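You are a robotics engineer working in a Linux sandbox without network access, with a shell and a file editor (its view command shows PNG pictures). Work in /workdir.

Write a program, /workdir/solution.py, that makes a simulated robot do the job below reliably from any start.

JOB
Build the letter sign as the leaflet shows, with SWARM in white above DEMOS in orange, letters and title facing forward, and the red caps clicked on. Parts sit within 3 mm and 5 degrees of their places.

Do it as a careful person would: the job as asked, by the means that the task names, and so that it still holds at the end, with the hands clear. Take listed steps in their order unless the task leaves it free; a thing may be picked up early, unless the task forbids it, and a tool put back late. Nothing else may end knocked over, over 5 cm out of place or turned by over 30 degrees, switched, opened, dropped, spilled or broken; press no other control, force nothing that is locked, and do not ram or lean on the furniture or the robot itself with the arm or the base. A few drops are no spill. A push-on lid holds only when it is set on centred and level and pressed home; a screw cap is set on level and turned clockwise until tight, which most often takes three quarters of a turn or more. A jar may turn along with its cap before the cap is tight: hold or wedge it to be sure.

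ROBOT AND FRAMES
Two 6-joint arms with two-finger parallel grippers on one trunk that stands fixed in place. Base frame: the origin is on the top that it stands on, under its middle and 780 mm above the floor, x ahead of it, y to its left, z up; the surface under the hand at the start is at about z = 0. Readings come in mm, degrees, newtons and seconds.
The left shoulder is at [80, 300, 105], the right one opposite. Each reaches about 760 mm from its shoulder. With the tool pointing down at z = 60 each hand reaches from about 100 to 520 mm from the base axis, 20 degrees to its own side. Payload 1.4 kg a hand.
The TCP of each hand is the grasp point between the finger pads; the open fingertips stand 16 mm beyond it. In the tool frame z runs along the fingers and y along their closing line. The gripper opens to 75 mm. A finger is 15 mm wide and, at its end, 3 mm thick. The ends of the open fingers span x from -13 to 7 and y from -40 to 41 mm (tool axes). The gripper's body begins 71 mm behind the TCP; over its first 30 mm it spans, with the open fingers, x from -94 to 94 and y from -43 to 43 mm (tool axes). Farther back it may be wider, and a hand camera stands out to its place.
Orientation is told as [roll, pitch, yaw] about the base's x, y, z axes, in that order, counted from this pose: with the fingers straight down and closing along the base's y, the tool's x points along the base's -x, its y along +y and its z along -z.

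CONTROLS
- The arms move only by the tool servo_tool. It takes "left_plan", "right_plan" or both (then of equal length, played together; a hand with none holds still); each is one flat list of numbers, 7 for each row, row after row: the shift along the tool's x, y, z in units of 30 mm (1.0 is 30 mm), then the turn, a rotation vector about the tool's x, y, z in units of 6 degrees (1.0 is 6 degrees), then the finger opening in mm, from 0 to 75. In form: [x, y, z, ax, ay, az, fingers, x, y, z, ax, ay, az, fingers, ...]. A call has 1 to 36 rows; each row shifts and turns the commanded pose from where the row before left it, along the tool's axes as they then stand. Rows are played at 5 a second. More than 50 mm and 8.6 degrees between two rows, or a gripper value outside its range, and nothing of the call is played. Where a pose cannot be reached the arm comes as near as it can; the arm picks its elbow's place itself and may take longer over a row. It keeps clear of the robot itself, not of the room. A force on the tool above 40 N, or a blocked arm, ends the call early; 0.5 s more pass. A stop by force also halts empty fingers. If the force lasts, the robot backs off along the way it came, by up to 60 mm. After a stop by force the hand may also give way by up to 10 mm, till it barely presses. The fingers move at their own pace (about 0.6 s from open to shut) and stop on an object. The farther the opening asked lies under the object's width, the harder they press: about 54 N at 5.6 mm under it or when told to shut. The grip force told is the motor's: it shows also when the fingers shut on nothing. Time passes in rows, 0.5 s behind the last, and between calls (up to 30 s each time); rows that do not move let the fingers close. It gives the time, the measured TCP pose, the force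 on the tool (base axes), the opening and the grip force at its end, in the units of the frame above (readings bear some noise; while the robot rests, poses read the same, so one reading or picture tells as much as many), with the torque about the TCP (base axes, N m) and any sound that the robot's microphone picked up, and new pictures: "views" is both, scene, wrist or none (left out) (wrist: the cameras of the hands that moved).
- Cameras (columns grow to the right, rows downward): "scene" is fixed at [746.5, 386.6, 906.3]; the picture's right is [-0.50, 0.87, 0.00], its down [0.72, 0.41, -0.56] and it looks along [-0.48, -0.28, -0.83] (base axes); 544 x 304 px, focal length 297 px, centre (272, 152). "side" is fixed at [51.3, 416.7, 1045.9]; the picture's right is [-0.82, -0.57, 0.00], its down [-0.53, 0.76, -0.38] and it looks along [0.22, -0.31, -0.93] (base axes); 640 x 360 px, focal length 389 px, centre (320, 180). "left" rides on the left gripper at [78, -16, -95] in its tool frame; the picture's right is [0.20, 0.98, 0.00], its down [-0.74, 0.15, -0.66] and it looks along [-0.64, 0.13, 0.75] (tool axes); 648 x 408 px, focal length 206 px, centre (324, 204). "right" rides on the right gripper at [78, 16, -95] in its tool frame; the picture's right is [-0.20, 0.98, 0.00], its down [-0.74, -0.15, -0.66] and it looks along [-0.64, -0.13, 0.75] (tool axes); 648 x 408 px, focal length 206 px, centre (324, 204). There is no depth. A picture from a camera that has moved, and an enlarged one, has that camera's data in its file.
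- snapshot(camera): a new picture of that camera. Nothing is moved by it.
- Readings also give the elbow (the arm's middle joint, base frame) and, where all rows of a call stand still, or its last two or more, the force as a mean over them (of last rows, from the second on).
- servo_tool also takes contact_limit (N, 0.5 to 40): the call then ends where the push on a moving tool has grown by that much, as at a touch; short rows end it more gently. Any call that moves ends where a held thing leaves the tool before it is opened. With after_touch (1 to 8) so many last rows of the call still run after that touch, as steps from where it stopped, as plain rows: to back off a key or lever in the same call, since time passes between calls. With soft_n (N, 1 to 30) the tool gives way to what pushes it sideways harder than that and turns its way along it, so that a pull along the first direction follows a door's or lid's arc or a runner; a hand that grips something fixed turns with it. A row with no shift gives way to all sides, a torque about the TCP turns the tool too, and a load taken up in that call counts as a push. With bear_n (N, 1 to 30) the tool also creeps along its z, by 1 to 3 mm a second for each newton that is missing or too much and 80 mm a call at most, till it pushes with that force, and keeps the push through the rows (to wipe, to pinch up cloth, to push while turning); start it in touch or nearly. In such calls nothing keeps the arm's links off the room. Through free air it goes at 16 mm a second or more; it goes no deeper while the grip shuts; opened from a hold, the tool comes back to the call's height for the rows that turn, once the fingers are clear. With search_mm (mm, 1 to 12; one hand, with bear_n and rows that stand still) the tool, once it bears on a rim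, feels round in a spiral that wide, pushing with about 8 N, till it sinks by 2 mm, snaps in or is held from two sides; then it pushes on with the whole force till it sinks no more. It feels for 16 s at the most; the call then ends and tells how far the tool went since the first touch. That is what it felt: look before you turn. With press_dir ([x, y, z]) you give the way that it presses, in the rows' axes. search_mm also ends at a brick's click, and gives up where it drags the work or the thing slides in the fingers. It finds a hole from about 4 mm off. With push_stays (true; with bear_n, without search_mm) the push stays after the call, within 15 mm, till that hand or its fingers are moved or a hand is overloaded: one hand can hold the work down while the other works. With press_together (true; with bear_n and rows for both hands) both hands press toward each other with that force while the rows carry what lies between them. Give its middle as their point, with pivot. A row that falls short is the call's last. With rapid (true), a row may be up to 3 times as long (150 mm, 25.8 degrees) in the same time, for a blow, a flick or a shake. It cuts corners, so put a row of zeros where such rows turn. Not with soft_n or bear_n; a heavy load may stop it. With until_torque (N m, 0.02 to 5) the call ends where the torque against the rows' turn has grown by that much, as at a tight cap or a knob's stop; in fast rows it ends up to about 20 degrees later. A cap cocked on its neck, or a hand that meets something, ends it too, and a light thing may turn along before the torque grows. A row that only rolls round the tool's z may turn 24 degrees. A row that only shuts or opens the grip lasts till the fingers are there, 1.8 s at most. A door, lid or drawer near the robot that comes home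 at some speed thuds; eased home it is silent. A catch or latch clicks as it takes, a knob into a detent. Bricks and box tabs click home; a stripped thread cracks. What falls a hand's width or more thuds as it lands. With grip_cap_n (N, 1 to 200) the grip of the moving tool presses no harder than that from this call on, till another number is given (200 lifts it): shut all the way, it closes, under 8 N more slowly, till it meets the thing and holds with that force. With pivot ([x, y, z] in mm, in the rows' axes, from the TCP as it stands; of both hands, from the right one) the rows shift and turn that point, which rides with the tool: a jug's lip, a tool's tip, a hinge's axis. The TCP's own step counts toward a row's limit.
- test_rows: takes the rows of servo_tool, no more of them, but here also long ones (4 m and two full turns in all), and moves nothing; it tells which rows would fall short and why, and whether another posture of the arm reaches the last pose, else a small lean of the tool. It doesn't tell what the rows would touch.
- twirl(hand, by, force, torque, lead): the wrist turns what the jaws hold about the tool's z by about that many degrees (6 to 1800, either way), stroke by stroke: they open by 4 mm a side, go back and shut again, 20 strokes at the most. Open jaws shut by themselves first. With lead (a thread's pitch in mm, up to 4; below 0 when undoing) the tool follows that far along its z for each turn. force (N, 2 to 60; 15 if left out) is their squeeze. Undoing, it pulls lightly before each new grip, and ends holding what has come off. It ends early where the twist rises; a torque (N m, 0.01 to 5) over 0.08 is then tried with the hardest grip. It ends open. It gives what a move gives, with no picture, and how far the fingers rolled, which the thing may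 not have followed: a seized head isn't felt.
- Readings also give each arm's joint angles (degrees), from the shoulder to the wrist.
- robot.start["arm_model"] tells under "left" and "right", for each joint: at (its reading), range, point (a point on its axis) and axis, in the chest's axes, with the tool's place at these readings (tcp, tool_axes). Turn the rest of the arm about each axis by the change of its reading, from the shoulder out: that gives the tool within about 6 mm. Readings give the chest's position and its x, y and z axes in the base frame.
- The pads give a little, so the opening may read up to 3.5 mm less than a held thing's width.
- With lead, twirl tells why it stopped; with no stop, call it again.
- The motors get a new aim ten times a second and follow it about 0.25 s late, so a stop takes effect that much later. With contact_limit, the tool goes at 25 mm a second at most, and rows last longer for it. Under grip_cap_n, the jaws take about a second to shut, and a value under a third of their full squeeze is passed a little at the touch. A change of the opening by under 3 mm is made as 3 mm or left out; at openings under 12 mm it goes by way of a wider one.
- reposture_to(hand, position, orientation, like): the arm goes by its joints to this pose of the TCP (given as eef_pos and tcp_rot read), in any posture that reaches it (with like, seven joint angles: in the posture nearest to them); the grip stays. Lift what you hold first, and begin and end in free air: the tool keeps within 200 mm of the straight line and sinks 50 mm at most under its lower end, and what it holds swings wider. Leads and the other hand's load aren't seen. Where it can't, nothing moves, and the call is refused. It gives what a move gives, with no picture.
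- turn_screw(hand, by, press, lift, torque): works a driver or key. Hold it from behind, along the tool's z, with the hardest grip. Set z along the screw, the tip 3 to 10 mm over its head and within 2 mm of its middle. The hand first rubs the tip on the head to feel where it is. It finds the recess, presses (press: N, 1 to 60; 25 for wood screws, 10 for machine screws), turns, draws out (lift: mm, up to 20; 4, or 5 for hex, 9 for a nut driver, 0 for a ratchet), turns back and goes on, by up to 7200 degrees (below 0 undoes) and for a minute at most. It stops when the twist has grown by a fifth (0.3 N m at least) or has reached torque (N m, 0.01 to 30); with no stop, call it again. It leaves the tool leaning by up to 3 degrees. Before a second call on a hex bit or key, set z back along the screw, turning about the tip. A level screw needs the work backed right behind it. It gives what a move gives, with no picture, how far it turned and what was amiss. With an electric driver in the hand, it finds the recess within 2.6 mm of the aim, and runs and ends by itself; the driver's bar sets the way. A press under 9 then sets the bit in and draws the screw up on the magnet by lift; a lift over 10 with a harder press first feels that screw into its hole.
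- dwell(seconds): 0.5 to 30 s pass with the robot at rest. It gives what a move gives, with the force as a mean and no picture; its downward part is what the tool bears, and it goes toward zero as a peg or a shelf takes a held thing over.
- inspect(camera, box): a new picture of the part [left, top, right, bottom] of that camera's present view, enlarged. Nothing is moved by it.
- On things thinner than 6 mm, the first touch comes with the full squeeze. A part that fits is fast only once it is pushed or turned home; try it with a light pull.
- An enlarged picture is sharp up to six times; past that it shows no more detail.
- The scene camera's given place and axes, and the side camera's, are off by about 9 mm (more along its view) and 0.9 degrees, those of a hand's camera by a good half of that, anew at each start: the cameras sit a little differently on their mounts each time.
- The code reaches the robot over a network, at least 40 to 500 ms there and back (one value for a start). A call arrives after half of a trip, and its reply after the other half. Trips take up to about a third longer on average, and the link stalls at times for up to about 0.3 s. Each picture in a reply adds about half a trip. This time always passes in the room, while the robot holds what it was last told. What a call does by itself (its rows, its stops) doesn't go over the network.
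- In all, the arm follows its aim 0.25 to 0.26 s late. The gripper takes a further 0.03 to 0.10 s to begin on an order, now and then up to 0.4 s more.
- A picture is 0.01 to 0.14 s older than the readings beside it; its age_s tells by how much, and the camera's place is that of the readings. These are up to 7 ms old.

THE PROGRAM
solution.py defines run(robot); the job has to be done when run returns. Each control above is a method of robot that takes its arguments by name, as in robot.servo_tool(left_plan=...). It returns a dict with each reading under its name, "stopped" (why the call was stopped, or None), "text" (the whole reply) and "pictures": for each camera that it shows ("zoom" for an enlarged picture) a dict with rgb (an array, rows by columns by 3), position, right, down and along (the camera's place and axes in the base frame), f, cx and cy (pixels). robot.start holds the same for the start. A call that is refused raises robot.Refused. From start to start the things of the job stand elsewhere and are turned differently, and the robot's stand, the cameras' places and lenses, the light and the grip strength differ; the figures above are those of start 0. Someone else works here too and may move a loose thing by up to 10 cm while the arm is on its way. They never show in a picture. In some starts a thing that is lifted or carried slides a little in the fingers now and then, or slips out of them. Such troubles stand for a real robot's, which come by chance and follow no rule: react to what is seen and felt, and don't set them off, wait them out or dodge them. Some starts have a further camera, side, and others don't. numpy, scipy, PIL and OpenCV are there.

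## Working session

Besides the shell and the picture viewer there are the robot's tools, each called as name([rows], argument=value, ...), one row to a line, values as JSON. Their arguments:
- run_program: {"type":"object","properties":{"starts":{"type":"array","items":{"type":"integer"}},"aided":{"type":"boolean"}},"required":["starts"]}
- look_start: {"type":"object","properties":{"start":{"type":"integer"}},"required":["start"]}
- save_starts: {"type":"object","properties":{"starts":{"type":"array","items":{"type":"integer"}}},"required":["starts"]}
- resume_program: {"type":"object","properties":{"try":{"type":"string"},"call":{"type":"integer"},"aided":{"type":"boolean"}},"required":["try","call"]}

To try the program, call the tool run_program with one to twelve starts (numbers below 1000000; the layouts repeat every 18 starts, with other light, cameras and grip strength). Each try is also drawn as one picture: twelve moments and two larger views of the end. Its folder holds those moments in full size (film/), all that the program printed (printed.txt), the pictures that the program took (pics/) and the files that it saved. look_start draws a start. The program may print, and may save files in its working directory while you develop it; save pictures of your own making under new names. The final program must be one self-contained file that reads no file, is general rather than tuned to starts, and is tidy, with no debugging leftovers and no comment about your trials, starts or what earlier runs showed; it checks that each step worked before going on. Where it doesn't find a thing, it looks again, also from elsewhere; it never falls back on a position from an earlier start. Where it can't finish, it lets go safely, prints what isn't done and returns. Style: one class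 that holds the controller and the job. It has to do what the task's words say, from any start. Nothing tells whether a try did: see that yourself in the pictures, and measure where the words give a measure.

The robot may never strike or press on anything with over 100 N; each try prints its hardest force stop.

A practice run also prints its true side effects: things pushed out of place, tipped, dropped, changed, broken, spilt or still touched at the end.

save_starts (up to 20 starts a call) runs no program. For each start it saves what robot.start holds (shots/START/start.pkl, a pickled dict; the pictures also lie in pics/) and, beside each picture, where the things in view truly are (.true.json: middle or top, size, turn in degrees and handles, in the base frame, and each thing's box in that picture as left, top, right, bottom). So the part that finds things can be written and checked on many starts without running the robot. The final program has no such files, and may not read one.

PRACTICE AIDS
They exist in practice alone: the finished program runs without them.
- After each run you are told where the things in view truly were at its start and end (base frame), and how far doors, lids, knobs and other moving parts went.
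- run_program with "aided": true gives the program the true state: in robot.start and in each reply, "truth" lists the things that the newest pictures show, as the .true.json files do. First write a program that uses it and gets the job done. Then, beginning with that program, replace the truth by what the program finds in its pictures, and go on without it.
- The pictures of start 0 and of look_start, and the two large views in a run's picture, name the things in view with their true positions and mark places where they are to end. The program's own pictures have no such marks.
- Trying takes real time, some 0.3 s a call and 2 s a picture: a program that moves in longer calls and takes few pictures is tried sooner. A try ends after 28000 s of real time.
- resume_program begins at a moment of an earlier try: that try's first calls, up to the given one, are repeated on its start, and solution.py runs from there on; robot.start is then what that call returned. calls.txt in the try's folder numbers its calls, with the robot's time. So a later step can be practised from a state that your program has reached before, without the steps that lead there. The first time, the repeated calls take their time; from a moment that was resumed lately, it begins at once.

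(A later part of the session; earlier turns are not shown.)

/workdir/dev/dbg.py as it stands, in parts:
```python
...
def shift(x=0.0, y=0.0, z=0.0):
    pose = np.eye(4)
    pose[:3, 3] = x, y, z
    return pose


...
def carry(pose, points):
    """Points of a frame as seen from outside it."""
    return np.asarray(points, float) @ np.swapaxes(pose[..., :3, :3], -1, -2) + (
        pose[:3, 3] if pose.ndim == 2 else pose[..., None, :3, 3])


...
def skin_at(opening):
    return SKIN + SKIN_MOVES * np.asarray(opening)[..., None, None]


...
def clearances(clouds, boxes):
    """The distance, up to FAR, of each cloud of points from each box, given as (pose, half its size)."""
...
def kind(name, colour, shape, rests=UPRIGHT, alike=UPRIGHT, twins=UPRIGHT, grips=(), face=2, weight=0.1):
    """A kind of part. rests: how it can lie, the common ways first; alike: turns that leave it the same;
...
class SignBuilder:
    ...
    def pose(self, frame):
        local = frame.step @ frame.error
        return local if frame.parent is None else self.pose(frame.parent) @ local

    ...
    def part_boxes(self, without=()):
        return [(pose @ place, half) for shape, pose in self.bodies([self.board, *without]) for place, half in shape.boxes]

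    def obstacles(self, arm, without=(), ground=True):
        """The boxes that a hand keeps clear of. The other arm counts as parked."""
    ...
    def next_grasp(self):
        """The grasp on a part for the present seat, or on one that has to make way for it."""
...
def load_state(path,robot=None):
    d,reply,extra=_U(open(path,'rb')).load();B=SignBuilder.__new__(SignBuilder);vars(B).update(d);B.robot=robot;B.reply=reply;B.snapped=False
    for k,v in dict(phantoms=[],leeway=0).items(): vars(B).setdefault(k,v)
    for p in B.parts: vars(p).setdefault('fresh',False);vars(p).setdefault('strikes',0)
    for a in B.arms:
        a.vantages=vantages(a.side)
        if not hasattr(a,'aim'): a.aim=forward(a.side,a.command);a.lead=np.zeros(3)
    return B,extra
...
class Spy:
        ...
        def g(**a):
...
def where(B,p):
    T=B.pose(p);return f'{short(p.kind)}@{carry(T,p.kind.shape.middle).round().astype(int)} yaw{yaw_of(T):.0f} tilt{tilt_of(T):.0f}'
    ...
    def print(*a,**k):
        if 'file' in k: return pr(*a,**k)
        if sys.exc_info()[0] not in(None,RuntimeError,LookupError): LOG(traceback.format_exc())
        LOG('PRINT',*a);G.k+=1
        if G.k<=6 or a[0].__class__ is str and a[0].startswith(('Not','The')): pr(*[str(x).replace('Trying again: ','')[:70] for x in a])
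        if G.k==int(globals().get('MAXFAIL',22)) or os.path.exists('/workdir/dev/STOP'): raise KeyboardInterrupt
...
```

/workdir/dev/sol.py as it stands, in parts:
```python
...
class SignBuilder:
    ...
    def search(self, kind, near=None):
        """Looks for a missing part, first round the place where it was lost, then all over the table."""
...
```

```bash
cd /workdir; cat > dev/q2.py <<'E'
import re,glob,collections,sys
pat=sys.argv[1] if len(sys.argv)>1 else '0(2[0-9]|3[0-9])'
tot=collections.Counter();first=collections.Counter()
for f in sorted(glob.glob('/workdir/runs/*/log.txt')):
    if not re.match(pat,f.split('/')[-2]): continue
    seat=None;ev=[];L=open(f).read().split('\n')
    def flush():
        if seat and ev:
            k=seat.split()[-1] if not seat.startswith(('white','orange')) else 'letter'
            if k in('cap','rail'): k=seat.split()[0]+' '+k
            tot[k]+=1
            if len([e for e in ev if e[0] in 'xF'])>0: first[k]+=1;print(f.split('/')[-2],seat,' '.join(ev))
    prev=''
    for i,l in enumerate(L):
        m=re.search(r'SEAT \d+ (.*) cpu',l)
        if m: flush();seat=m.group(1);ev=[]
        m=re.search(r'FELT aside (\[.*?\]) z (\S+)',l)
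        if m: ev.append(f'F{m.group(2)}')
        m=re.search(r'\] +height (\S+)',l)
        if m and 'height' not in L[i+1] and 'SEARCHED' not in L[i+1]:
            h=float(m.group(1))
            nxt=re.search(r'glide \[ *\S+ +\S+ +(\S+?) *\]',L[i+1])
            if nxt and float(nxt.group(1))>8 and h>3: ev.append(f'x{h:.0f}')
        if 'VERIFY' in l: ev.append('ok' if l.endswith('ok') else 'BAD')
        if 'PLACE' in l and 'stage' not in l: ev.append('|')
    flush()
print({k:f'{first[k]}/{tot[k]}' for k in tot})
E
python3 dev/q2.py '0(2[4-9]|3[0-9])'
```

```text
024_start14 lower left cap | x5 F5.9 x6 F6.5 x7 | x7 F8.4 x9 F-1.6 ok
024_start14 upper left cap | x10 ok
024_start16 title | x8 x10 ok
024_start16 lower left cap | x10 ok
024_start16 lower right cap | x9 ok
024_start22 white A | x8 ok
024_start30 white W | | x6 ok
027_start23 left riser | x9 ok
027_start23 upper rail | x37 x38 x39 | x35 x6 x34 | x37 x24 | x23 x27 x24 | x23 x30 x31 | x26 x24 x24 | ok
027_start24 white W | x9 ok
027_start24 orange D | x5 ok
027_start27 upper left cap | x10 F0.3 ok
027_start27 upper right cap | x11 F0.9 ok
027_start31 lower rail | x9 ok
027_start31 upper right cap | x9 ok
027_start32 lower left cap | x10 ok
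027_start32 white W | x6 ok
027_start36 white S | x5 ok
027_start36 orange E | x4 ok
027_start48 title | x9 ok
029_start37 upper rail | x24 x32 x32 | ok
029_start37 white R | x6 ok
029_start41 lower right cap | x9 F9.4 x10 F9.3 x10 | ok
029_start53 right riser | x10 ok
029_start65 lower left cap | x5 F6.3 x7 F-2.5 ok
034_start55 lower left cap | x10 ok
034_start57 white R | x7 ok
034_start59 left riser | x9 ok
034_start59 upper left cap | x8 F8.3 x9 F8.7 x9 | x9 F9.2 x10 F8.9 x10 | x9 ok
034_start59 lower right cap | x11 ok
034_start59 orange D | x6 ok
034_start60 lower left cap | x11 ok
034_start61 upper left cap | x11 ok
034_start62 upper right cap | x8 F8.6 x9 F9.2 x10 | ok
034_start62 orange E | x4 ok
034_start67 upper left cap | x8 F-2.4 ok
034_start72 left riser | x9 ok
034_start72 lower right cap | x11 ok
034_start72 white S | x5 ok
034_start83 white R | x7 ok
{'title': '2/34', 'riser': '4/67', 'upper rail': '2/32', 'lower rail': '1/31', 'lower cap': '10/62', 'upper cap': '8/62', 'letter': '13/291'}
```

```bash
cd /workdir/dev; cat mo.py; python3 - <<'E'
import cv2,numpy as np
r='/workdir/runs/034_start59/'
import glob
ims=[]
for n in (153,156,196):
    o=cv2.imread(r+f'o{n:03d}.jpg')
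    raw=glob.glob(r+f'pics/*')
    ims.append(o)
print(len(raw),sorted(raw)[300:306])
for n in (193,197,209):
    ims.append(cv2.imread(f'/workdir/runs/034_start62/o{n:03d}.jpg'))
print([i.shape for i in ims])
cv2.imwrite('/workdir/v/a.png',np.vstack([np.hstack(ims[:3]),np.hstack(ims[3:])]))
E
```

```text
import sys,cv2,numpy as np,glob
# mo.py rundir cols scale names...
d=glob.glob(f'/workdir/runs/{sys.argv[1]}*')[0];cols=int(sys.argv[2]);sc=float(sys.argv[3]);ims=[]
for n in sys.argv[4:]:
    im=cv2.imread(f'{d}/o{int(n):03d}.jpg') if n.isdigit() else cv2.imread(glob.glob(f'{d}/{n}')[0])
    if im is None: im=np.zeros((408,648,3),'u1')
    im=cv2.resize(im,(int(648*sc),int(408*sc)),interpolation=cv2.INTER_AREA);cv2.putText(im,n[-14:],(4,14),0,.5,(0,0,255),1);ims.append(im)
while len(ims)%cols: ims.append(ims[0]*0)
cv2.imwrite('/workdir/v/a.png',np.vstack([np.hstack(ims[i:i+cols]) for i in range(0,len(ims),cols)]))
744 ['/workdir/runs/034_start59/pics/336_zoom.json', '/workdir/runs/034_start59/pics/336_zoom.png', '/workdir/runs/034_start59/pics/347_zoom.json', '/workdir/runs/034_start59/pics/347_zoom.png', '/workdir/runs/034_start59/pics/348_zoom.json', '/workdir/runs/034_start59/pics/348_zoom.png']
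[(408, 648, 3), (408, 648, 3), (408, 648, 3), (408, 648, 3), (408, 648, 3), (408, 648, 3)]
```

View /workdir/v/a.png

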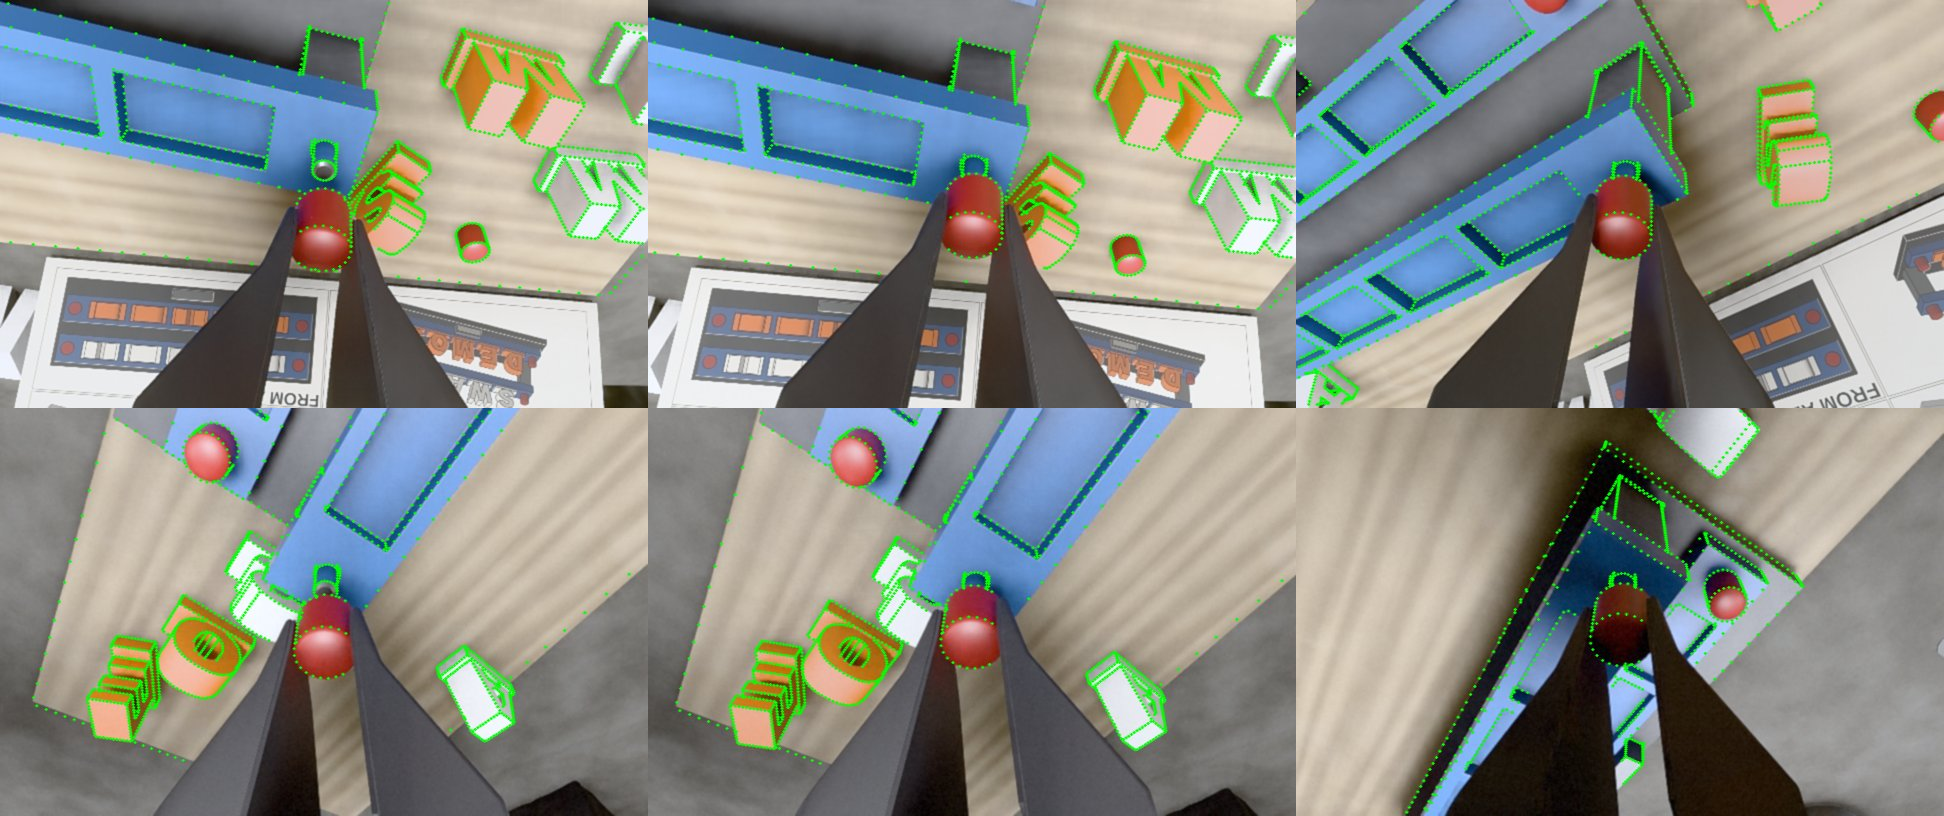

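```bash
cd /workdir; cat > dev/q3.py <<'E'
import re,glob,numpy as np
for f in sorted(glob.glob('/workdir/runs/0[23][479]_*/log.txt')):
    L=open(f).read().split('\n');on=False
    for i,l in enumerate(L):
        if re.search(r'PLACE .* cap ',l): on=True;ds=[];name=re.search(r'PLACE (.*) cap',l).group(1);lean=l.split()[-1]
        if on:
            m=re.search(r'see#\d+ f\d+ cap (0\.\d+) d \[(.*?)\]',l)
            if m: ds.append([float(x) for x in m.group(2).split()])
            m=re.search(r'miss (\S+)',l)
            if m: miss=m.group(1)
            m=re.search(r'\] +height (\S+)',l)
            if m and ds:
                on=False;g=re.search(r'err \[(.*?)\]',L[i-1]);F=re.search(r'F \[(.*?)\]',L[i-1])
                print(f.split('/')[-2][:3],f.split('/')[-2][9:],name[0]+name.split()[1][0],'lean',lean,'d0',np.round(ds[0][:5],1),'sum',np.sum(ds,0)[:3].round(1),'miss',miss,'h',m.group(1),'***' if float(m.group(1))>3.5 else '', ('err '+g.group(1)) if float(m.group(1))>3.5 else '')
E
python3 dev/q3.py | awk '{print}' | cut -c1-130 | sed 's/  */ /g' | awk '/\*\*\*/ || NR%3==0'
```

```text
024 14 ll lean 1 d0 [-0.9 0.1 0.8 -0.2 0.7] sum [-1.3 0.7 -0.2] miss 0.82 h 4.60 *** err 0.2 0.4 6.1
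024 14 ll lean 1 d0 [-0. -0.1 0.2 0.2 0.2] sum [ 0. -0.4 0.8] miss 0.62 h 7.08 *** err -0.3 0.2 8.5
024 14 ul lean 0 d0 [ 0.3 -0. 0.1 -0.1 -0.2] sum [0.3 0. 0. ] miss 0.72 h 10.00 *** err 2.3 -0.7 11.3
024 15 ll lean 3 d0 [ 0.2 0.2 -0.1 -0. -0.2] sum [ 0.2 0.2 -0.3] miss 0.81 h 0.68 
024 15 ur lean 3 d0 [-0.4 0.3 0.1 0.2 0.3] sum [-0.5 0.3 0.1] miss 0.57 h -0.01 
024 16 ll lean 0 d0 [-0.2 0.2 0.1 0.2 0.4] sum [-0.4 0.3 -0.1] miss 0.48 h 10.19 *** err 0.4 0.3 11.6
024 16 lr lean 0 d0 [ 0.5 -0.8 -2.4 -1.3 -0.4] sum [ 0.5 -0.8 -2.4] miss 0.53 h 8.82 *** err 0.3 0.2 10.3
024 17 ul lean 0 d0 [ 0.3 -0.3 0.3 -0.3 -0.2] sum [ 0.3 -0.3 0.3] miss 0.62 h 0.95 
024 17 lr lean 0 d0 [ 0.4 -0.6 0.5 -0.6 -0.3] sum [ 0.5 -0.5 0.5] miss 2.63 h 6.36 *** err -0.2 -0.1 7.7
024 18 ll lean 1 d0 [ 0.2 -0.4 0.3 -0.4 -0.2] sum [ 0.2 -0.4 0.1] miss 0.36 h 1.35 
024 18 ur lean 12 d0 [ 0.1 0.1 0. 0.5 -0.1] sum [0.1 0.2 0. ] miss 0.28 h 1.46 
024 22 lr lean 0 d0 [ 0.2 -0.2 0. -0.3 -0.3] sum [ 0.3 -0.4 -0.3] miss 0.67 h 0.81 
024 3 ul lean 6 d0 [ 0.2 -0.2 -0. -0.4 -0.2] sum [ 0.3 -0.2 -0.2] miss 0.72 h 0.35 
024 30 ll lean 0 d0 [-0. 0.4 0.1 0.2 0.1] sum [ 0. 0.5 -0.2] miss 0.37 h 1.30 
024 30 ur lean 0 d0 [ 0.2 -0. 0. -0.1 -0.1] sum [0.2 0.1 0. ] miss 0.55 h 0.23 
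027 24 ul lean 18 d0 [ 0. -0.1 -0. 0. -0. ] sum [ 0. -0.2 -0.1] miss 0.48 h 10.66 *** err -0.9 -0.3 11.8
027 24 lr lean 2 d0 [-0.1 0. -0.2 0.4 0.3] sum [-0.2 0.3 -0.4] miss 0.73 h 0.84 
027 26 ul lean 6 d0 [-0.3 -0.2 0. -0.5 0.3] sum [-0.3 -0.3 -0.2] miss 0.73 h 1.71 
027 27 ll lean 3 d0 [ 0.1 -0. -0.1 -0.3 0. ] sum [ 0.1 -0.2 -0.3] miss 0.32 h 0.88 
027 27 ul lean 13 d0 [ 0.3 -1.7 -1.6 -2.1 -0.4] sum [ 0.4 -1.7 -1.6] miss 0.50 h 10.35 *** err -1.3 0.2 11.5
027 27 ur lean 7 d0 [-0.2 0.1 0.1 0.1 0.3] sum [-0.2 0.2 0.1] miss 0.44 h 10.52 *** err -0.3 0.8 11.7
027 31 lr lean 18 d0 [-0.3 0.3 0.2 -0.4 0.3] sum [-0.5 0.4 0.2] miss 3.87 h 1.31 
027 31 ur lean 0 d0 [ 0.2 0.3 0.2 0.5 -0.1] sum [0.2 0.4 0.2] miss 0.80 h 9.05 *** err 1.3 1. 10.3
027 32 ll lean 0 d0 [ 0.3 -0.1 0.1 -0.2 -0.2] sum [ 0.3 -0.1 0.1] miss 1.90 h 9.64 *** err 0.2 -0.5 11.1
027 32 ul lean 1 d0 [ 0.2 0.3 -0.1 -0. -0.1] sum [ 0.2 0.3 -0.1] miss 0.24 h 0.43 
027 36 ll lean 1 d0 [ 0.1 -0.5 0.4 -0. -0. ] sum [ 0.2 -0.5 0.4] miss 0.46 h 0.84 
027 36 ur lean 12 d0 [-0.2 0.1 0.1 0. 0.2] sum [-0.2 0.1 0. ] miss 0.19 h 0.98 
027 48 lr lean 0 d0 [-0.1 0.2 -0.1 -0.1 0.1] sum [-0.2 0.1 -0.1] miss 0.45 h 0.60 
029 37 ul lean 6 d0 [ 0.3 -0.3 0.3 -0.2 -0.1] sum [ 0.3 -0.4 0.3] miss 0.36 h 0.21 
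029 41 ll lean 0 d0 [-0. 0.1 -0.3 -0.3 -0. ] sum [ 0. 0.1 -0.5] miss 0.40 h 1.35 
029 41 lr lean 0 d0 [ 0.2 -1.8 -2.2 -0.8 -0.4] sum [ 0.2 -1.8 -2.3] miss 0.38 h 9.48 *** err -0. 1. 11.
029 41 lr lean 2 d0 [ 0. -0.2 -0. -0.6 0. ] sum [ 0. -0.2 0. ] miss 0.25 h -0.48 
029 45 lr lean 3 d0 [ 0.1 0.1 -0.2 -0.3 -0.3] sum [ 0.1 -0.1 -0.4] miss 0.55 h 1.04 
029 49 ul lean 6 d0 [-0.1 -0.1 -0.1 0.3 0.1] sum [-0.1 -0.1 -0.2] miss 0.62 h 0.87 
029 49 ur lean 0 d0 [-0.1 0.2 -0.2 -0.3 0.1] sum [-0.1 0.2 -0.2] miss 0.79 h 4.48 *** err -0.1 0.1 5.9
029 53 ll lean 0 d0 [-0. 0.1 -0.1 0.1 0.1] sum [ 0. 0.2 -0.3] miss 0.87 h 1.50 
029 53 ur lean 18 d0 [ 0. -0.2 0. 0.4 -0.2] sum [ 0. -0.2 -0.2] miss 0.15 h 1.58 
029 65 ll lean 0 d0 [ 1.3 -1.1 -0.7 -1.4 -1. ] sum [ 1.3 -0.7 0.1] miss 0.73 h 5.44 *** err -0.3 -0. 6.9
029 65 lr lean 6 d0 [ 0.1 0.7 -0.3 0.4 -0.2] sum [ 0.1 0.7 -0.4] miss 0.34 h 1.19 
029 66 ul lean 6 d0 [ 0.2 -0.1 0.1 -0.3 -0.1] sum [ 0.2 -0.1 0.1] miss 0.32 h 0.25 
034 55 ll lean 0 d0 [-0.3 0.2 0.1 0.3 0.4] sum [-0.3 0.3 0. ] miss 0.78 h 10.27 *** err 1.1 0.4 11.6
034 55 ur lean 12 d0 [ 0.1 -0.6 0.6 0. -0.1] sum [ 0.1 -0.5 0.6] miss 0.42 h 1.33 
034 57 lr lean 0 d0 [ 0.1 -0.3 0.1 -0.4 -0.1] sum [ 0.1 -0.4 -0.1] miss 0.65 h 1.31 
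034 59 ul lean 6 d0 [ 0.4 -3.6 -3.7 -2.3 -0.4] sum [ 0.5 -3.3 -3.3] miss 0.47 h 7.89 *** err -0.8 1. 9. 
034 59 ul lean 5 d0 [-0. -0.1 0.1 -0.3 0.1] sum [0. 0. 0.3] miss 0.17 h 8.76 *** err 0.4 -0.6 10.1
034 59 ul lean 3 d0 [ 0.1 -0.1 -0. -0.3 -0.3] sum [ 0.1 -0.1 0. ] miss 0.66 h 8.61 *** err -0.2 0.5 10. 
034 59 lr lean 0 d0 [ 0.1 0. -0.2 -0.4 -0.2] sum [ 0.1 -0.2 -0.7] miss 1.06 h 10.65 *** err -0.4 0.9 12.1
034 60 ll lean 5 d0 [ 0.1 -0.1 0.1 -0.1 -0.1] sum [ 0.1 -0.1 0.1] miss 0.72 h 11.21 *** err 0.6 -2.5 12.5
034 60 ul lean 18 d0 [-0. -0.4 -0.2 -0.4 -0.1] sum [ 0. -0.4 -0.2] miss 2.45 h 1.68 
034 61 ll lean 0 d0 [-0.1 0.7 0.3 0.5 0.1] sum [-0.1 0.7 0.2] miss 0.56 h 1.25 
034 61 ul lean 6 d0 [ 0.1 -0.3 0. -0.7 -0.1] sum [ 0.2 -0.5 -0.2] miss 0.86 h 11.31 *** err 0.8 0.2 12.5
034 61 ur lean 18 d0 [ 0.2 -0.3 0.4 0.2 -0.2] sum [ 0.2 -0.2 0.3] miss 0.84 h 1.27 
034 62 lr lean 18 d0 [ 0.2 -0.5 0.1 -0.1 -0.3] sum [ 0.2 -0.5 0.1] miss 1.11 h 0.70 
034 62 ur lean 0 d0 [-0.6 -1.7 -1.4 -1.3 0.5] sum [-0.6 -1.7 -1. ] miss 0.16 h 8.44 *** err 0.1 0. 9.8
034 67 ll lean 0 d0 [-0.3 0. 0.2 0.1 0.3] sum [-0.3 0. 0.2] miss 0.41 h 1.03 
034 67 ul lean 6 d0 [-0.8 2.8 -3.4 1.8 0.6] sum [-1. 2.6 -3.1] miss 0.66 h 7.98 *** err 1.2 -0.6 9.2
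034 67 ur lean 0 d0 [-0.3 0.5 -0.1 -0.1 0.2] sum [-0.3 0.5 -0.1] miss 0.66 h -0.09 
034 72 lr lean 0 d0 [ 0.1 -0.1 -0.1 -0.2 -0.3] sum [ 0.3 -0.3 -0.3] miss 0.58 h 10.70 *** err -0.6 1.5 12.1
034 83 ul lean 5 d0 [ 0.2 -0.2 0.1 -0.1 -0.2] sum [ 0.2 -0.3 -0.1] miss 0.57 h 1.44 
```

```bash
cd /workdir; cat > dev/q3.py <<'E'
import re,glob,numpy as np
for f in sorted(glob.glob('/workdir/runs/0[23][479]_*/log.txt')):
    L=open(f).read().split('\n');on=False
    for i,l in enumerate(L):
        if re.search(r'PLACE ',l): on='stage' not in l;ds=[];name=re.search(r'PLACE (.*?) \[',l).group(1);lean=l.split()[-1]
        if on:
            m=re.search(r'see#(\d+) f\d+ (\S+) (0\.\d+) d \[(.*?)\]',l)
            if m: ds.append([float(x) for x in m.group(4).split()]+[int(m.group(1)),float(m.group(3))])
            m=re.search(r'\] +height (\S+)',l)
            if (m or 'PRINT' in l) and ds:
                on=False;ds=np.array(ds);k=np.linalg.norm(ds[:,:3],axis=1).argmax()
                if np.linalg.norm(ds[k,:3])>1.6:
                    print(f.split('/')[-2][:3],f.split('/')[-2][9:],name,'lean',lean,f'#{ds[k,6]:.0f} s{ds[k,7]}',np.round(ds[k,:6],1),'sum',np.sum(ds,0)[:3].round(1),'h',m.group(1) if m else l[-25:],'***' if m and float(m.group(1))>3.5 and 'rail' not in name else '')
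E
python3 dev/q3.py | sed 's/  */ /g'
```

```text
024 14 lower left cap lean 1 #180 s0.76 [-0.4 0.8 -1.4 0.7 -0.1 0. ] sum [-1.3 0.7 -0.2] h 4.60 ***
024 16 lower right cap lean 0 #152 s0.87 [ 0.5 -0.8 -2.4 -1.3 -0.4 0. ] sum [ 0.5 -0.8 -2.4] h 8.82 ***
024 17 lower rail lean 13 #138 s0.58 [-0.9 -0.4 1.8 -0.8 0.3 0. ] sum [-0.6 -0.4 2.1] h 1.36 
024 18 orange E lean 30 #258 s0.77 [ 1.1 0.2 1.4 -0. -0.4 -0.1] sum [1.1 0.2 1.5] h -1.55 
024 22 left riser lean 0 #103 s0.79 [ 1.7 -0.2 0.3 0.2 -1.3 -0. ] sum [ 1.6 -0.2 0.3] h 1.10 
024 22 orange E lean 13 #253 s0.62 [-2.3 -0.5 1.7 -0.3 0.6 -0.1] sum [-2.3 -0.5 1.8] h -2.21 
024 30 white W lean 12 #208 s0.72 [ 1.6 -0.2 -7. -0.2 -2.4 -0.1] sum [ 1.6 -0.2 -7. ] h W has slid in the fingers 
024 30 white R lean 12 #262 s0.66 [-0.8 -0. -2.5 -0.3 0.9 0.2] sum [-0.7 0. -2.4] h -0.12 
027 23 upper rail lean 9 #177 s0.56 [ 0.7 0.3 -2.8 0.7 0.5 0.2] sum [ 0.7 0.3 -2.8] h 40.64 
027 23 upper rail lean 10 #198 s0.38 [-0.7 -0.3 -6. -0.7 1.7 0.1] sum [-0.7 -0.7 -5.8] h 24.07 
027 27 upper left cap lean 13 #135 s0.7 [ 0.3 -1.7 -1.6 -2.1 -0.4 0.1] sum [ 0.4 -1.7 -1.6] h 10.35 ***
027 31 left riser lean 24 #101 s0.72 [ -0.2 1.1 -10.6 1.4 0.4 0.2] sum [ -0.2 1.1 -10.9] h 0.31 
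027 31 white M lean 30 #243 s0.61 [-0.6 -0.3 -4.5 -0.6 -1.5 0. ] sum [-0.7 -0.3 -4.5] h 0.43 
027 31 orange D lean 13 #253 s0.76 [ 4. -0.2 -7.3 -0. -5.6 0.3] sum [ 4. -0.2 -7.3] h D has slid in the fingers 
027 31 orange O lean 3 #305 s0.76 [ 2.3 0.2 -6.4 0. 1.3 0.2] sum [ 2.3 0.2 -6.4] h O has slid in the fingers 
027 36 upper rail lean 6 #169 s0.6 [-0.1 0. -2.8 -0. 0.2 0.1] sum [ 0.1 -0.1 -2.9] h 21.84 
029 37 orange O lean 12 #289 s0.69 [ 1.6 0.2 -7.8 -0. -3. 0.2] sum [ 1.6 0.2 -7.8] h O has slid in the fingers 
029 41 lower right cap lean 0 #186 s0.74 [ 0.2 -1.8 -2.2 -0.8 -0.4 -0. ] sum [ 0.2 -1.8 -2.3] h 9.48 ***
029 65 title lean 0 #148 s0.74 [-1.9 0.1 -5.5 0.1 -0.1 0.3] sum [-1.9 0. -5.5] h e has slid in the fingers 
029 65 lower left cap lean 0 #208 s0.78 [ 1.3 -1.1 -0.7 -1.4 -1. -0. ] sum [ 1.3 -0.7 0.1] h 5.44 ***
029 66 title lean 0 #81 s0.69 [ 1.1 -0.7 -2.7 -0.5 -0.3 -0.4] sum [ 1.7 -0.4 -1.6] h 1.93 
029 66 white M lean 30 #217 s0.62 [-1.3 0.5 1. 0.6 0.4 -0. ] sum [-1.6 0.5 0.7] h -0.54 
029 66 orange E lean 3 #239 s0.8 [ 0.3 -0. -2.4 -0.3 -2.2 0. ] sum [-0.2 0. -1.5] h -0.32 
029 66 orange M lean 7 #250 s0.76 [ 0.3 -0.2 -3.4 -0.3 -2. -0.1] sum [ 0.2 -0.2 -3.4] h -1.14 
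034 59 upper left cap lean 6 #153 s0.74 [ 0.4 -3.6 -3.7 -2.3 -0.4 0. ] sum [ 0.5 -3.3 -3.3] h 7.89 ***
034 60 upper right cap lean 8 #169 s0.77 [-0.6 2.7 -3.5 1.9 0.6 0.1] sum [-0.7 2.5 -3.1] h -0.52 
034 62 upper right cap lean 0 #193 s0.84 [-0.6 -1.7 -1.4 -1.3 0.5 0. ] sum [-0.6 -1.7 -1. ] h 8.44 ***
034 67 upper left cap lean 6 #136 s0.73 [-0.8 2.8 -3.4 1.8 0.6 0.1] sum [-1. 2.6 -3.1] h 7.98 ***
034 83 upper rail lean 12 #143 s0.68 [ 0.6 -0.1 -4.9 -0.2 0.2 0.2] sum [ 0.7 -0.1 -4.8] h 19.21 
```

```bash
cd /workdir; awk -F'[][ ]' '$2>=100 && $2<=200' runs/034_start83/log.txt | grep -v fingers | cut -c1-175 | head -70; grep -B12 -A6 "met something" runs/034_start61/log.txt runs/034_start67/log.txt -h | cut -c1-175
```

```text
[105 115s]  travel right [-23  17   7 -17   7 -82] [ 375 -359   84] err [ 0.2  0.   0.3 -0.5 -0.2 -0.2]
[109 120s]  travel right [ -8 -22   5 -22   0   0] [ 312 -332  264] err [ 0.  -0.1 -0.3  0.1  0.  -0.1]
[109 120s]  REJOIN [-0.1 -0.2 -0.3 -0.7  0.4  0.1]
[111 124s]  travel left [ 24 -15  27 -23 -37 -89] [315 351 141] err [-0.1  0.4 -0.4 -0.2  0.3  0.2]
[115 128s]  travel left [ -33   18    2  -18   17 -106] [408 177 113] err [-0.3  0.2  0.1 -0.2  0.2  0.3]
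[119 132s]  travel left [ 17  17   6 -19   5 -78] [350 455  89] err [-0.1 -0.3  0.3  0.2 -0.  -0.2]
[120 132s] IDENT oE@[ 202 -223   33] yaw-88 tilt0 -> oE@[ 202 -223   33] yaw-88 tilt0 [35, 59, 72] oE 174/0.69 oE 81/0.53 oD 0/0.40
[120 132s] IDENT oO@[ 345 -296   33] yaw56 tilt0 -> oO@[ 345 -296   33] yaw56 tilt0 [40, 60, 67] oO 138/0.64 oO 135/0.63 oD -6/0.39
[120 132s] IDENT oD@[386 303  33] yaw-117 tilt0 -> oD@[386 303  33] yaw-117 tilt0 [44, 53, 75] oD 127/0.61 oD -20/0.37 oE -21/0.36
[120 132s] IDENT oM@[204 366  33] yaw90 tilt0 -> oM@[204 366  33] yaw-90 tilt0 [20, 27, 54] oM 181/0.70 oM 180/0.70 oD -39/0.33
[120 132s] IDENT oS@[285 274  33] yaw-147 tilt0 -> oS@[285 275  33] yaw-147 tilt0 [21, 28, 45] oS 116/0.59 oS 55/0.49 oO 25/0.45
[120 132s] IDENT cap@[361 248  15] yaw-4 tilt0 -> cap@[361 248  15] yaw-4 tilt0 [29, 46, 78] cap 49/0.71 cap 49/0.71 cap 15/0.42
[120 132s] IDENT cap@[164 366  15] yaw-1 tilt0 -> cap@[164 367  15] yaw-3 tilt1 [30, 47, 55] cap 44/0.68 cap 42/0.67 cap 11/0.44
[120 132s] IDENT cap@[380 418  15] yaw12 tilt0 -> cap@[380 418  15] yaw13 tilt0 [22, 31, 48] cap 42/0.66 cap 42/0.66 cap 13/0.43
[120 132s] IDENT cap@[378 371  15] yaw-2 tilt0 -> cap@[378 371  15] yaw-1 tilt0 [23, 32, 49] cap 41/0.67 cap 41/0.67 cap 9/0.36
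[120 132s] IDENT wA@[ 335 -215   33] yaw90 tilt0 -> wA@[ 335 -215   33] yaw90 tilt0 [36, 61, 68] wA 172/0.71 wA 171/0.70 wR -42/0.32
[120 132s] IDENT wW@[269 366  33] yaw90 tilt0 -> wW@[269 366  33] yaw-90 tilt0 [24, 56, 79] wW 184/0.68 wW 184/0.68 wA -33/0.34
[120 132s] IDENT wR@[190 295  33] yaw-1 tilt0 -> wR@[190 295  33] yaw-1 tilt0 [33, 50, 76] wR 153/0.60 wR -9/0.34 wS -32/0.26
[120 132s] IDENT wM@[334 366  33] yaw90 tilt0 -> wM@[334 366  33] yaw-90 tilt0 [25, 51, 57] wM 232/0.79 wM 229/0.78 wR -43/0.32
[120 132s] IDENT wS@[ 283 -238   33] yaw-135 tilt0 -> wS@[ 283 -238   33] yaw-135 tilt0 [37, 62, 73] wS 158/0.57 wS 68/0.47 wR 3/0.41
[120 132s] IDENT riser@[ 410 -290   55] yaw-0 tilt0 -> riser@[ 410 -290   55] yaw-0 tilt0 [41, 63, 69] riser 221/0.77
[120 132s] IDENT riser@[ 410 -215   55] yaw-0 tilt0 -> riser@[ 410 -215   55] yaw0 tilt0 [42, 64] riser 148/0.78
[120 132s] IDENT title@[ 145 -257    7] yaw92 tilt90 -> title@[ 145 -257    7] yaw92 tilt90 [38, 65, 70] title 413/0.55 title 70/0.63 title 69/0.62
[120 132s] SEAT 1 title cpu 28
[120 132s] PRINT Trying again: no grasp on the title leads to its seat
[121 150s]  travel left [  8 -22   5 -22   0   0] [307 340 272] err [ 0.2 -0.4  0.1  0.2 -0.3 -0.7]
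[121 150s]  REJOIN [ 0.2 -0.4  0.  -0.6 -0.4  0.4]
[123 154s]  travel right [-13   8  22 -15  27 -17] [ 279 -258  101] err [ 0.1 -0.   0.3 -0.1 -0.2 -0.2]
[126 156s]  travel right [ 20 -31  39 -18 -18 -58] [ 209 -259  114] err [-0.3  0.1 -0.3  0.3  0.3  0.2]
[128 156s] IDENT title@[ 145 -258    7] yaw92 tilt90 -> title@[ 144 -258    7] yaw92 tilt87 [82, 84] title 265/0.58 title 49/0.72 title 29/0.59
[128 156s] PRINT Trying again: no grasp on the title leads to its seat
[129 170s]  travel right [ 20 -31  39 -18 -18 -58] [ 209 -259  113] err [-0.2 -0.1 -0.1  0.1  0.3  0.3]
[132 173s]  travel right [ -7 -12  32 -33  17 -58] [ 313 -242  114] err [-0.2  0.2 -0.   0.3  0.1  0.3]
[134 173s] IDENT title@[ 144 -258    7] yaw92 tilt85 -> title@[ 144 -258    8] yaw91 tilt84 [86, 88] title 288/0.62 title 45/0.65 title 45/0.65
[134 173s] PRINT Trying again: no grasp on the title leads to its seat
[135 187s]  travel right [ -7 -12  32 -33  17 -58] [ 313 -240  115] err [ 0.2  0.2 -0.2  0.3 -0.  -0.2]
[138 190s]  travel right [ 20 -31  39 -18 -18 -58] [ 210 -259  113] err [ 0.1 -0.3  0.  -0.2 -0.  -0.3]
[140 190s] IDENT title@[ 144 -257    7] yaw91 tilt84 -> title@[ 144 -257    8] yaw91 tilt84 [90, 92] title 289/0.63 title 47/0.66 title 47/0.66
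[140 190s] GRASP title oE@[ 201 -223   33] yaw-88 tilt0 right cost 5.0 w21.8 lean 0 at [ 0.  0. 44.]
[141 226s]  travel right [ 41 -21  39 -19   0  48] [ 202 -223   91] err [ 0.1  0.2 -0.2  0.1 -0.1  0.1]
[142 226s]  see#93 f206 oE 0.67 d [-1.8  0.6  0.1 -0.1  0.2 -0.2] tool [1.5 0.6 0.1 0.2 0.1 0. ] rail76 rail77 board97 base65 oO66 wA54 wS51 riser1 riser75 title50
[143 226s]  see#94 f532 oE 0.72 d [-0.1 -0.1  0.1 -0.   0.1  0.1] tool [ 0.   0.1  0.1  0.   0.  -0. ] rail87 base70 wA66 wS60 title54
[143 226s]  miss 0.99
[144 228s]  glide [  0.5   0.9 -40.3] err [0.2 0.6 0.4] [-0.   0.4 -0. ] q [ 0.3  0.4 -0.3  0.1 -0.3 -0.3] F [-0.6, -0.1, 1.0] lead [ 0.3 -0.  -0.2]
[147 231s]  glide [ 0.  0. 12.] err [-0.1  0.1 -0.4] [-0. -0. -0.] q [ 0.   0.   0.1 -0.1  0.  -0. ] F [0.5, -0.2, -1.4] lead [ 0.3  0.  -0.1]
[147 231s] PLACE stage [120.  20.   0.] tilt 0 lean 0
[148 237s]  travel right [ 81  22   3 -26   1   6] [120  20  56] err [ 0.  -0.2  0.4 -0.3 -0.   0.1]
[149 237s]  see#95 f206 oE -1.00 d [ 0.  0.  0. -0.  0. -0.] tool [ 1.2 -0.  -0.4  0.   0.1  0.1] rail77 rail67 board61 base73
[150 237s]  see#96 f435 oE 0.77 d [-0.6 -0.2  0.2 -0.3  0.1  0.1] tool [-0.  -0.3  0.3  0.  -0.  -0. ] board50 base68
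[151 239s]  glide [-0.4  1.1 -7.6] err [-0.1  0.6 -0.1] [-0.1 -0.3 -0.2] q [-0.  -0.2  0.2 -0.4  0.1  0.2] F [0.2, 0.1, 0.4] lead [0.3 0.  0. ]
[152 240s]  glide [ 0.1 -0.6 -5.9] err [0.1 0.6 2.5] [ 0. -0.  0.] q [-0.  -0.  -0.5  0.5 -0.  -0. ] F [0.4, -0.4, 3.3] lead [ 0.3 -0.  -0.3]
[156 244s]  glide [-0.1  0.2 31. ] err [-0.1  0.3 -2.3] [-0.   0.1 -0.1] q [ 0.   0.2  0.3 -0.4  0.   0. ] F [-0.1, 0.5, -0.7] lead [ 0.3 -0.1  0.2]
[156 244s] PRINT Trying again: no grasp on the title leads to its seat
[157 257s]  glide [-0.  0.  4.] err [ 0.1  0.7 -1.1] [ 0.  -0.1 -0. ] q [ 0.   0.1  0.1 -0.3  0.   0. ] F [-0.2, 0.7, -0.7] lead [ 0.3 -0.1  0.4]
[158 260s]  travel right [ 53  -5  31 -14  -6 -22] [ 158 -176   88] err [ 0.2 -0.1 -0.1 -0.1 -0.  -0.3]
[161 263s]  travel right [ 41 -35  49 -21 -35  28] [ 218 -313  122] err [ 0.4 -0.1 -0.2  0.3 -0.3 -0.3]
[163 263s] IDENT title@[ 143 -258    9] yaw92 tilt81 -> title@[ 144 -258    7] yaw92 tilt90 [98, 100] title 326/0.61 title 73/0.71 title 73/0.70
[163 263s] GRASP title wS@[ 283 -238   33] yaw-135 tilt0 right cost 6.1 w21.8 lean 6 at [ 0. -0. 44.]
[164 296s]  travel right [ 18  -7  28 -27   3  24] [ 280 -242   90] err [ 0.   0.2 -0.1  0.2 -0.4  0.1]
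[165 296s]  see#101 f206 wS 0.44 d [-0.4  0.3 -0.  -0.  -0.1  0.2] tool [ 0.4  0.3 -0.1 -0.  -0.1  0. ] rail65 rail80 board92 base73 oE54 oO57 oM64 oS47 wA52 wW39 wR52 wM53 ri
[166 296s]  see#102 f528 wS 0.62 d [ 0.   0.  -0.1 -0.   0.1 -0. ] tool [-0.   0.1 -0.1 -0.   0.   0. ] rail96 base76 oO59 wA72 riser77
[166 296s]  miss 0.97
[167 299s]  glide [  3.3   3.7 -39.5] err [-0.5  0.2  0. ] [-0. -0.  0.] q [ 0.1 -0.1  0.1  0.   0.  -0.1] F [-0.6, 0.5, 0.9] lead [ 0.4 -0.3  0.1]
[170 302s]  glide [ 0.  0. 12.] err [0.5 0.2 0. ] [-0.1  0.1 -0. ] q [ 0.   0.2 -0.2  0.1 -0.   0. ] F [0.4, -0.7, -1.2] lead [ 0.4 -0.3  0.1]
[170 302s] PLACE stage [105. -85.   0.] tilt 0 lean 6
[171 308s]  travel right [ 75  -7  36 -35  -2 -33] [105 -86  55] err [ 0.   0.2 -0.   0.  -0.1  0.1]
[172 308s]  see#103 f206 wS -1.00 d [-0. -0. -0. -0.  0. -0.] tool [ 0.6 -0.6  0.1  0.  -0.2  0.1] rail66 board75 base62 oE63 oO62 wA58 wR61 riser67 riser70 title70
[173 308s]  see#104 f429 wS 0.76 d [ 0.   0.1 -0.1  0.2  0.  -0.1] tool [ 0.  -0.1  0.1  0.  -0.  -0. ] rail84 board70 base72 oE78
[174 309s]  glide [-0.4  1.1 -6.9] err [ 0.7 -0.1  0.7] [-0.3  0.1  0. ] q [-0.4 -0.  -0.1  0.1  0.3  0.4] F [-0.6, 0.5, 0.2] lead [ 0.2 -0.3  0.2]
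[175 310s]  glide [-0.7  0.1 -6.7] err [0.7 0.1 2.4] [0.  0.  0.1] q [-0.2 -0.1 -0.5  0.6  0.   0.1] F [0.5, -1.1, 2.7] lead [ 0.1 -0.3 -0.2]
[250 320s]  miss 4.86
[251 322s]  glide [ 2.9 -4.3 -3.1] err [1.3 1.8 2.6] [-0.1 -0.1 -0.2] q [ 0.3  0.  -0.6  0.5 -0.1 -0.1] F [-0.5, 0.6, 0.8] lead [ 0.5 -1.8  0.4]
[252 322s]  see#126 f206 rail 0.69 d [ 0.3  0.5  0.1  0.   0.  -0. ] tool [-0.1  0.5  0.1 -0.   0.  -0. ] rail77 board57 base46 oE33 riser88
[252 322s]  miss 2.09
[253 323s]  glide [-1.8 -2.2 -5.4] err [ 1.6 -0.4  3.1] [-0.4 -0.3  0.1] q [ 0.1 -0.1 -0.5  0.2 -0.1 -0. ] F [0.8, -0.3, -0.2] lead [ 0.3 -1.7 -0.1]
[254 323s]  see#127 f206 rail 0.70 d [ 0.1  0.5 -0.3 -0.  -0.  -0. ] tool [-0.1  0.5 -0.3 -0.  -0.  -0. ] rail83 board48 base50 oE36 riser85
[254 323s]  miss 2.53
[255 325s]  glide [-2.1  0.2 -4.3] err [ 0.7 -1.4  1.2] [-0.2 -0.2  0.2] q [-0.1 -0.  -0.2 -0.1 -0.1 -0. ] F [1.0, -0.3, 0.8] lead [ 0.1 -1.5 -0.2]
[256 325s]  see#128 f206 rail 0.68 d [-0.1  0.2 -0.   0.   0.   0. ] tool [ 0.1  0.2 -0.1 -0.   0.   0. ] rail83 board72 base48 oE40 riser90
[257 326s]  glide [ -0.8  -1.8 -15.9] err [ 0.6 -0.  -3.2] [0.2 0.  0.1] q [ 0.1  0.4 -0.  -0.2 -0.1 -0.1] F [-1.0, 1.7, 3.0] lead [-0.  -1.5  0.8]
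[258 327s]  glide [-0.6  0.   3.2] err [-1.1  0.8 -2.8] [ 0.4  0.2 -0.1] q [ 0.1  0.3  0.2  0.  -0.1 -0. ] F [0.8, -0.1, -0.4] lead [ 0.1 -1.6  1.5]
[259 328s]  glide [ 1.1 -0.8  2.8] err [ 2.8 -1.3  3.2] [-0.4 -0.3  0.1] q [ 0.   0.2 -1.1  0.4 -0.1 -0. ] F [0.6, -1.3, 0.0] lead [-0.8 -1.4  1.1]
[259 328s] PRINT Trying again: the fingers met something beside the rail
[260 330s]  glide [-0.3  5.1 23.4] err [-2.1 -2.  -1.3] [0.3 0.2 0. ] q [-0.3  0.1  0.1  0.1  0.   0.2] F [-0.8, -0.1, -1.1] lead [-0.5 -1.2  1.2]
[261 332s]  travel left [-28  29 -21 -14 -18 -60] [408 109 119] err [-0.2  0.1 -0.2 -0.5  0.3 -0.1]
[264 335s]  travel left [-29  37 -27 -16 -42 -21] [370  22 121] err [-0.2  0.6 -1.2  0.7  0.1 -0.1]
[266 335s] IDENT rail@[463  99  14] yaw91 tilt0 -> rail@[463  99  14] yaw91 tilt0 [130, 132] rail 132/0.73 rail 93/0.63 rail 60/0.55
[266 335s] GRASP lower rail rail@[463  99  14] yaw91 tilt0 left cost 4.8 w38.0 lean 0 at [ 0.  0. 23.]
[267 341s]  travel left [-22  42 -25 -14  -2 113] [461 100  51] err [ 0.1  0.4 -0.1  0.6 -0.2 -0.3]
--
[400 533s]  see#172 f206 cap 0.87 d [-0.8  0.3  0.  -0.1 -0.  -0.2] tool [-0.5 -0.4  0.1 -0.  -0.  -0.1] rail68 rail69 board56 base85 cap76 wA54 wS62 oE39 oO50
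[401 533s]  see#173 f506 cap 0.81 d [-0.1  0.1 -0.  -0.  -0.5 -0. ] tool [-0.2 -0.1  0.  -0.   0.1 -0. ] rail76 rail78 board34 base73 cap78 wA66 wS70 oE66 oO44
[401 533s] VERIFY upper right cap [-0.2  0.  -0.  -0.  -0.5 -0.2] ok
[401 533s] SEAT 10 white S cpu 55
[401 533s] GRASP white S wS@[ 323 -312   33] yaw93 tilt0 right cost 7.7 w21.8 lean 24 at [ 1. -0. 44.]
[402 536s]  travel right [  6  -5  26 -22 -23 -92] [ 323 -291   94] err [ 0.1  0.2 -0.2  0.  -0.1 -0. ]
[403 536s]  see#174 f206 wS 0.53 d [-0.5  0.4  0.3  0.   0.   0.4] tool [-0.   0.4  0.3  0.   0.   0.1] board46 wA66 oE50 oO44
[404 536s]  see#175 f557 wS 0.62 d [-0.1  0.   0.1  0.1  0.3 -0.1] tool [-0.1 -0.1  0.1 -0.1  0.1 -0. ] board71 wA62 oE71
[404 536s]  miss 1.63
[405 539s]  glide [ -0.1 -20.7 -43.3] err [5.4 8.8 9.4] [-1.4  2.3  0.4] q [ 0.4 -0.7 -1.8  1.1  2.4 -0.2] F [-0.3, 0.3, 8.8] lead [-0.4 -0.6  0.4]
[406 540s]  glide [-5.4 -8.8 -9.4] err [5.4 9.2 8.3] [-1.8  2.7  0.5] q [ 0.2 -1.  -1.2  0.4  2.8  0. ] F [-0.3, -0.7, 8.8] lead [-0.4 -0.6  0.4]
[407 542s]  glide [-5.4 -9.2 -8.3] err [5.8 9.3 8.3] [-1.9  2.7  0.6] q [ 0.2 -1.  -1.2  0.3  2.8 -0. ] F [-1.2, -0.7, 8.1] lead [-0.4 -0.6  0.4]
[407 542s] PRINT Trying again: the fingers met something beside the white S
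[408 543s]  glide [-1.9 13.1 33.5] err [-0.1  1.4 -1.5] [ 0.1  0.1 -0. ] q [ 0.3  0.2  0.2 -0.2  0.1 -0.3] F [-0.5, -0.8, -1.0] lead [-0.4 -0.8  0.6]
[409 545s]  travel right [-10  31 -18  -9  -3 -71] [ 446 -328   93] err [-0.1 -0.2  1.  -0.6 -0.1  0. ]
[412 549s]  travel right [-37 -28  38 -25   2 -17] [ 217 -376  116] err [-0.  -0.2 -0.2  0.   0.   0.2]
[414 549s] IDENT wS@[ 323 -313   33] yaw93 tilt0 -> wS@[ 325 -312   33] yaw93 tilt0 [177, 179] wS 76/0.59 wS 37/0.49 wR -1/0.40
[414 549s] GRASP white S wS@[ 325 -312   33] yaw93 tilt0 right cost 5.9 w21.8 lean 0 at [ 0.  0. 44.]
[415 557s]  travel right [  7  -5  27 -25   0  87] [ 323 -312   90] err [-0.1 -0.3  0.2 -0.1  0.1 -0.2]
```

```bash
cd /workdir/dev; cat > q4.py <<'E'
from dbg import *
B,_=load_state('/workdir/runs/034_start67/state10.pkl')
B.seat=B.seats[10]
g=B.next_grasp();arm=g.arm;tool=B.pose(g.part)@g.pose
print(g.cost,tool.round(2))
boxes=B.obstacles(arm,[g.part]);n0=len(boxes)-len(B.part_boxes([g.part]))
names=[f'o{i}' for i in range(n0)]+[where(B,p) for p in B.parts if p not in (B.board,g.part) for _ in p.kind.shape.boxes]
for back in (0,5,10,15,20,30,45):
    T=tool@shift(z=-back);P=carry(T,skin_at(32))
    C=clearances(P[:,None],boxes);i,j=np.unravel_index(C.argmin(),C.shape)
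    print(back,C.min().round(1),skin_at(32)[i],names[j], [(names[k],C[:,k].min().round(0)) for k in np.argsort(C.min(0))[1:3]])
E
python3 q4.py; python3 mo.py 034_start67 2 1 174 175 177 179
```

```text
7.652113593705001 [[  -0.05    1.      0.02  322.86]
 [   0.91    0.06   -0.41 -311.21]
 [  -0.41   -0.     -0.91   50.06]
 [   0.      0.      0.      1.  ]]
0 1.4 [  93.    0. -110.] cap@[ 326 -173  108] yaw-90 tilt0 [('rail@[325 -13  90] yaw-90 tilt0', np.float64(4.0)), ('riser@[ 326 -174   62] yaw-90 tilt0', np.float64(8.0))]
5 1.5 [  93.    0. -110.] cap@[ 326 -173  108] yaw-90 tilt0 [('rail@[325 -13  90] yaw-90 tilt0', np.float64(2.0)), ('riser@[ 326 -174   62] yaw-90 tilt0', np.float64(10.0))]
10 0.1 [ 93.    19.33 -82.  ] rail@[325 -13  90] yaw-90 tilt0 [('cap@[ 326 -173  108] yaw-90 tilt0', np.float64(5.0)), ('riser@[ 326 -174   62] yaw-90 tilt0', np.float64(11.0))]
15 2.5 [ 93.  29. -82.] rail@[325 -13  90] yaw-90 tilt0 [('cap@[ 326 -173  108] yaw-90 tilt0', np.float64(3.0)), ('riser@[ 326 -174   62] yaw-90 tilt0', np.float64(9.0))]
20 1.3 [ 93.    19.33 -82.  ] cap@[ 326 -173  108] yaw-90 tilt0 [('riser@[ 326 -174   62] yaw-90 tilt0', np.float64(7.0)), ('rail@[325 -13  90] yaw-90 tilt0', np.float64(7.0))]
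30 -2.2 [ 93.     9.67 -82.  ] cap@[ 326 -173  108] yaw-90 tilt0 [('riser@[ 326 -174   62] yaw-90 tilt0', np.float64(6.0)), ('rail@[325 -13  90] yaw-90 tilt0', np.float64(16.0))]
45 11.0 [ 93.     9.67 -82.  ] cap@[ 326 -173  108] yaw-90 tilt0 [('riser@[ 326 -174   62] yaw-90 tilt0', np.float64(19.0)), ('rail@[325 -13  90] yaw-90 tilt0', np.float64(30.0))]
```

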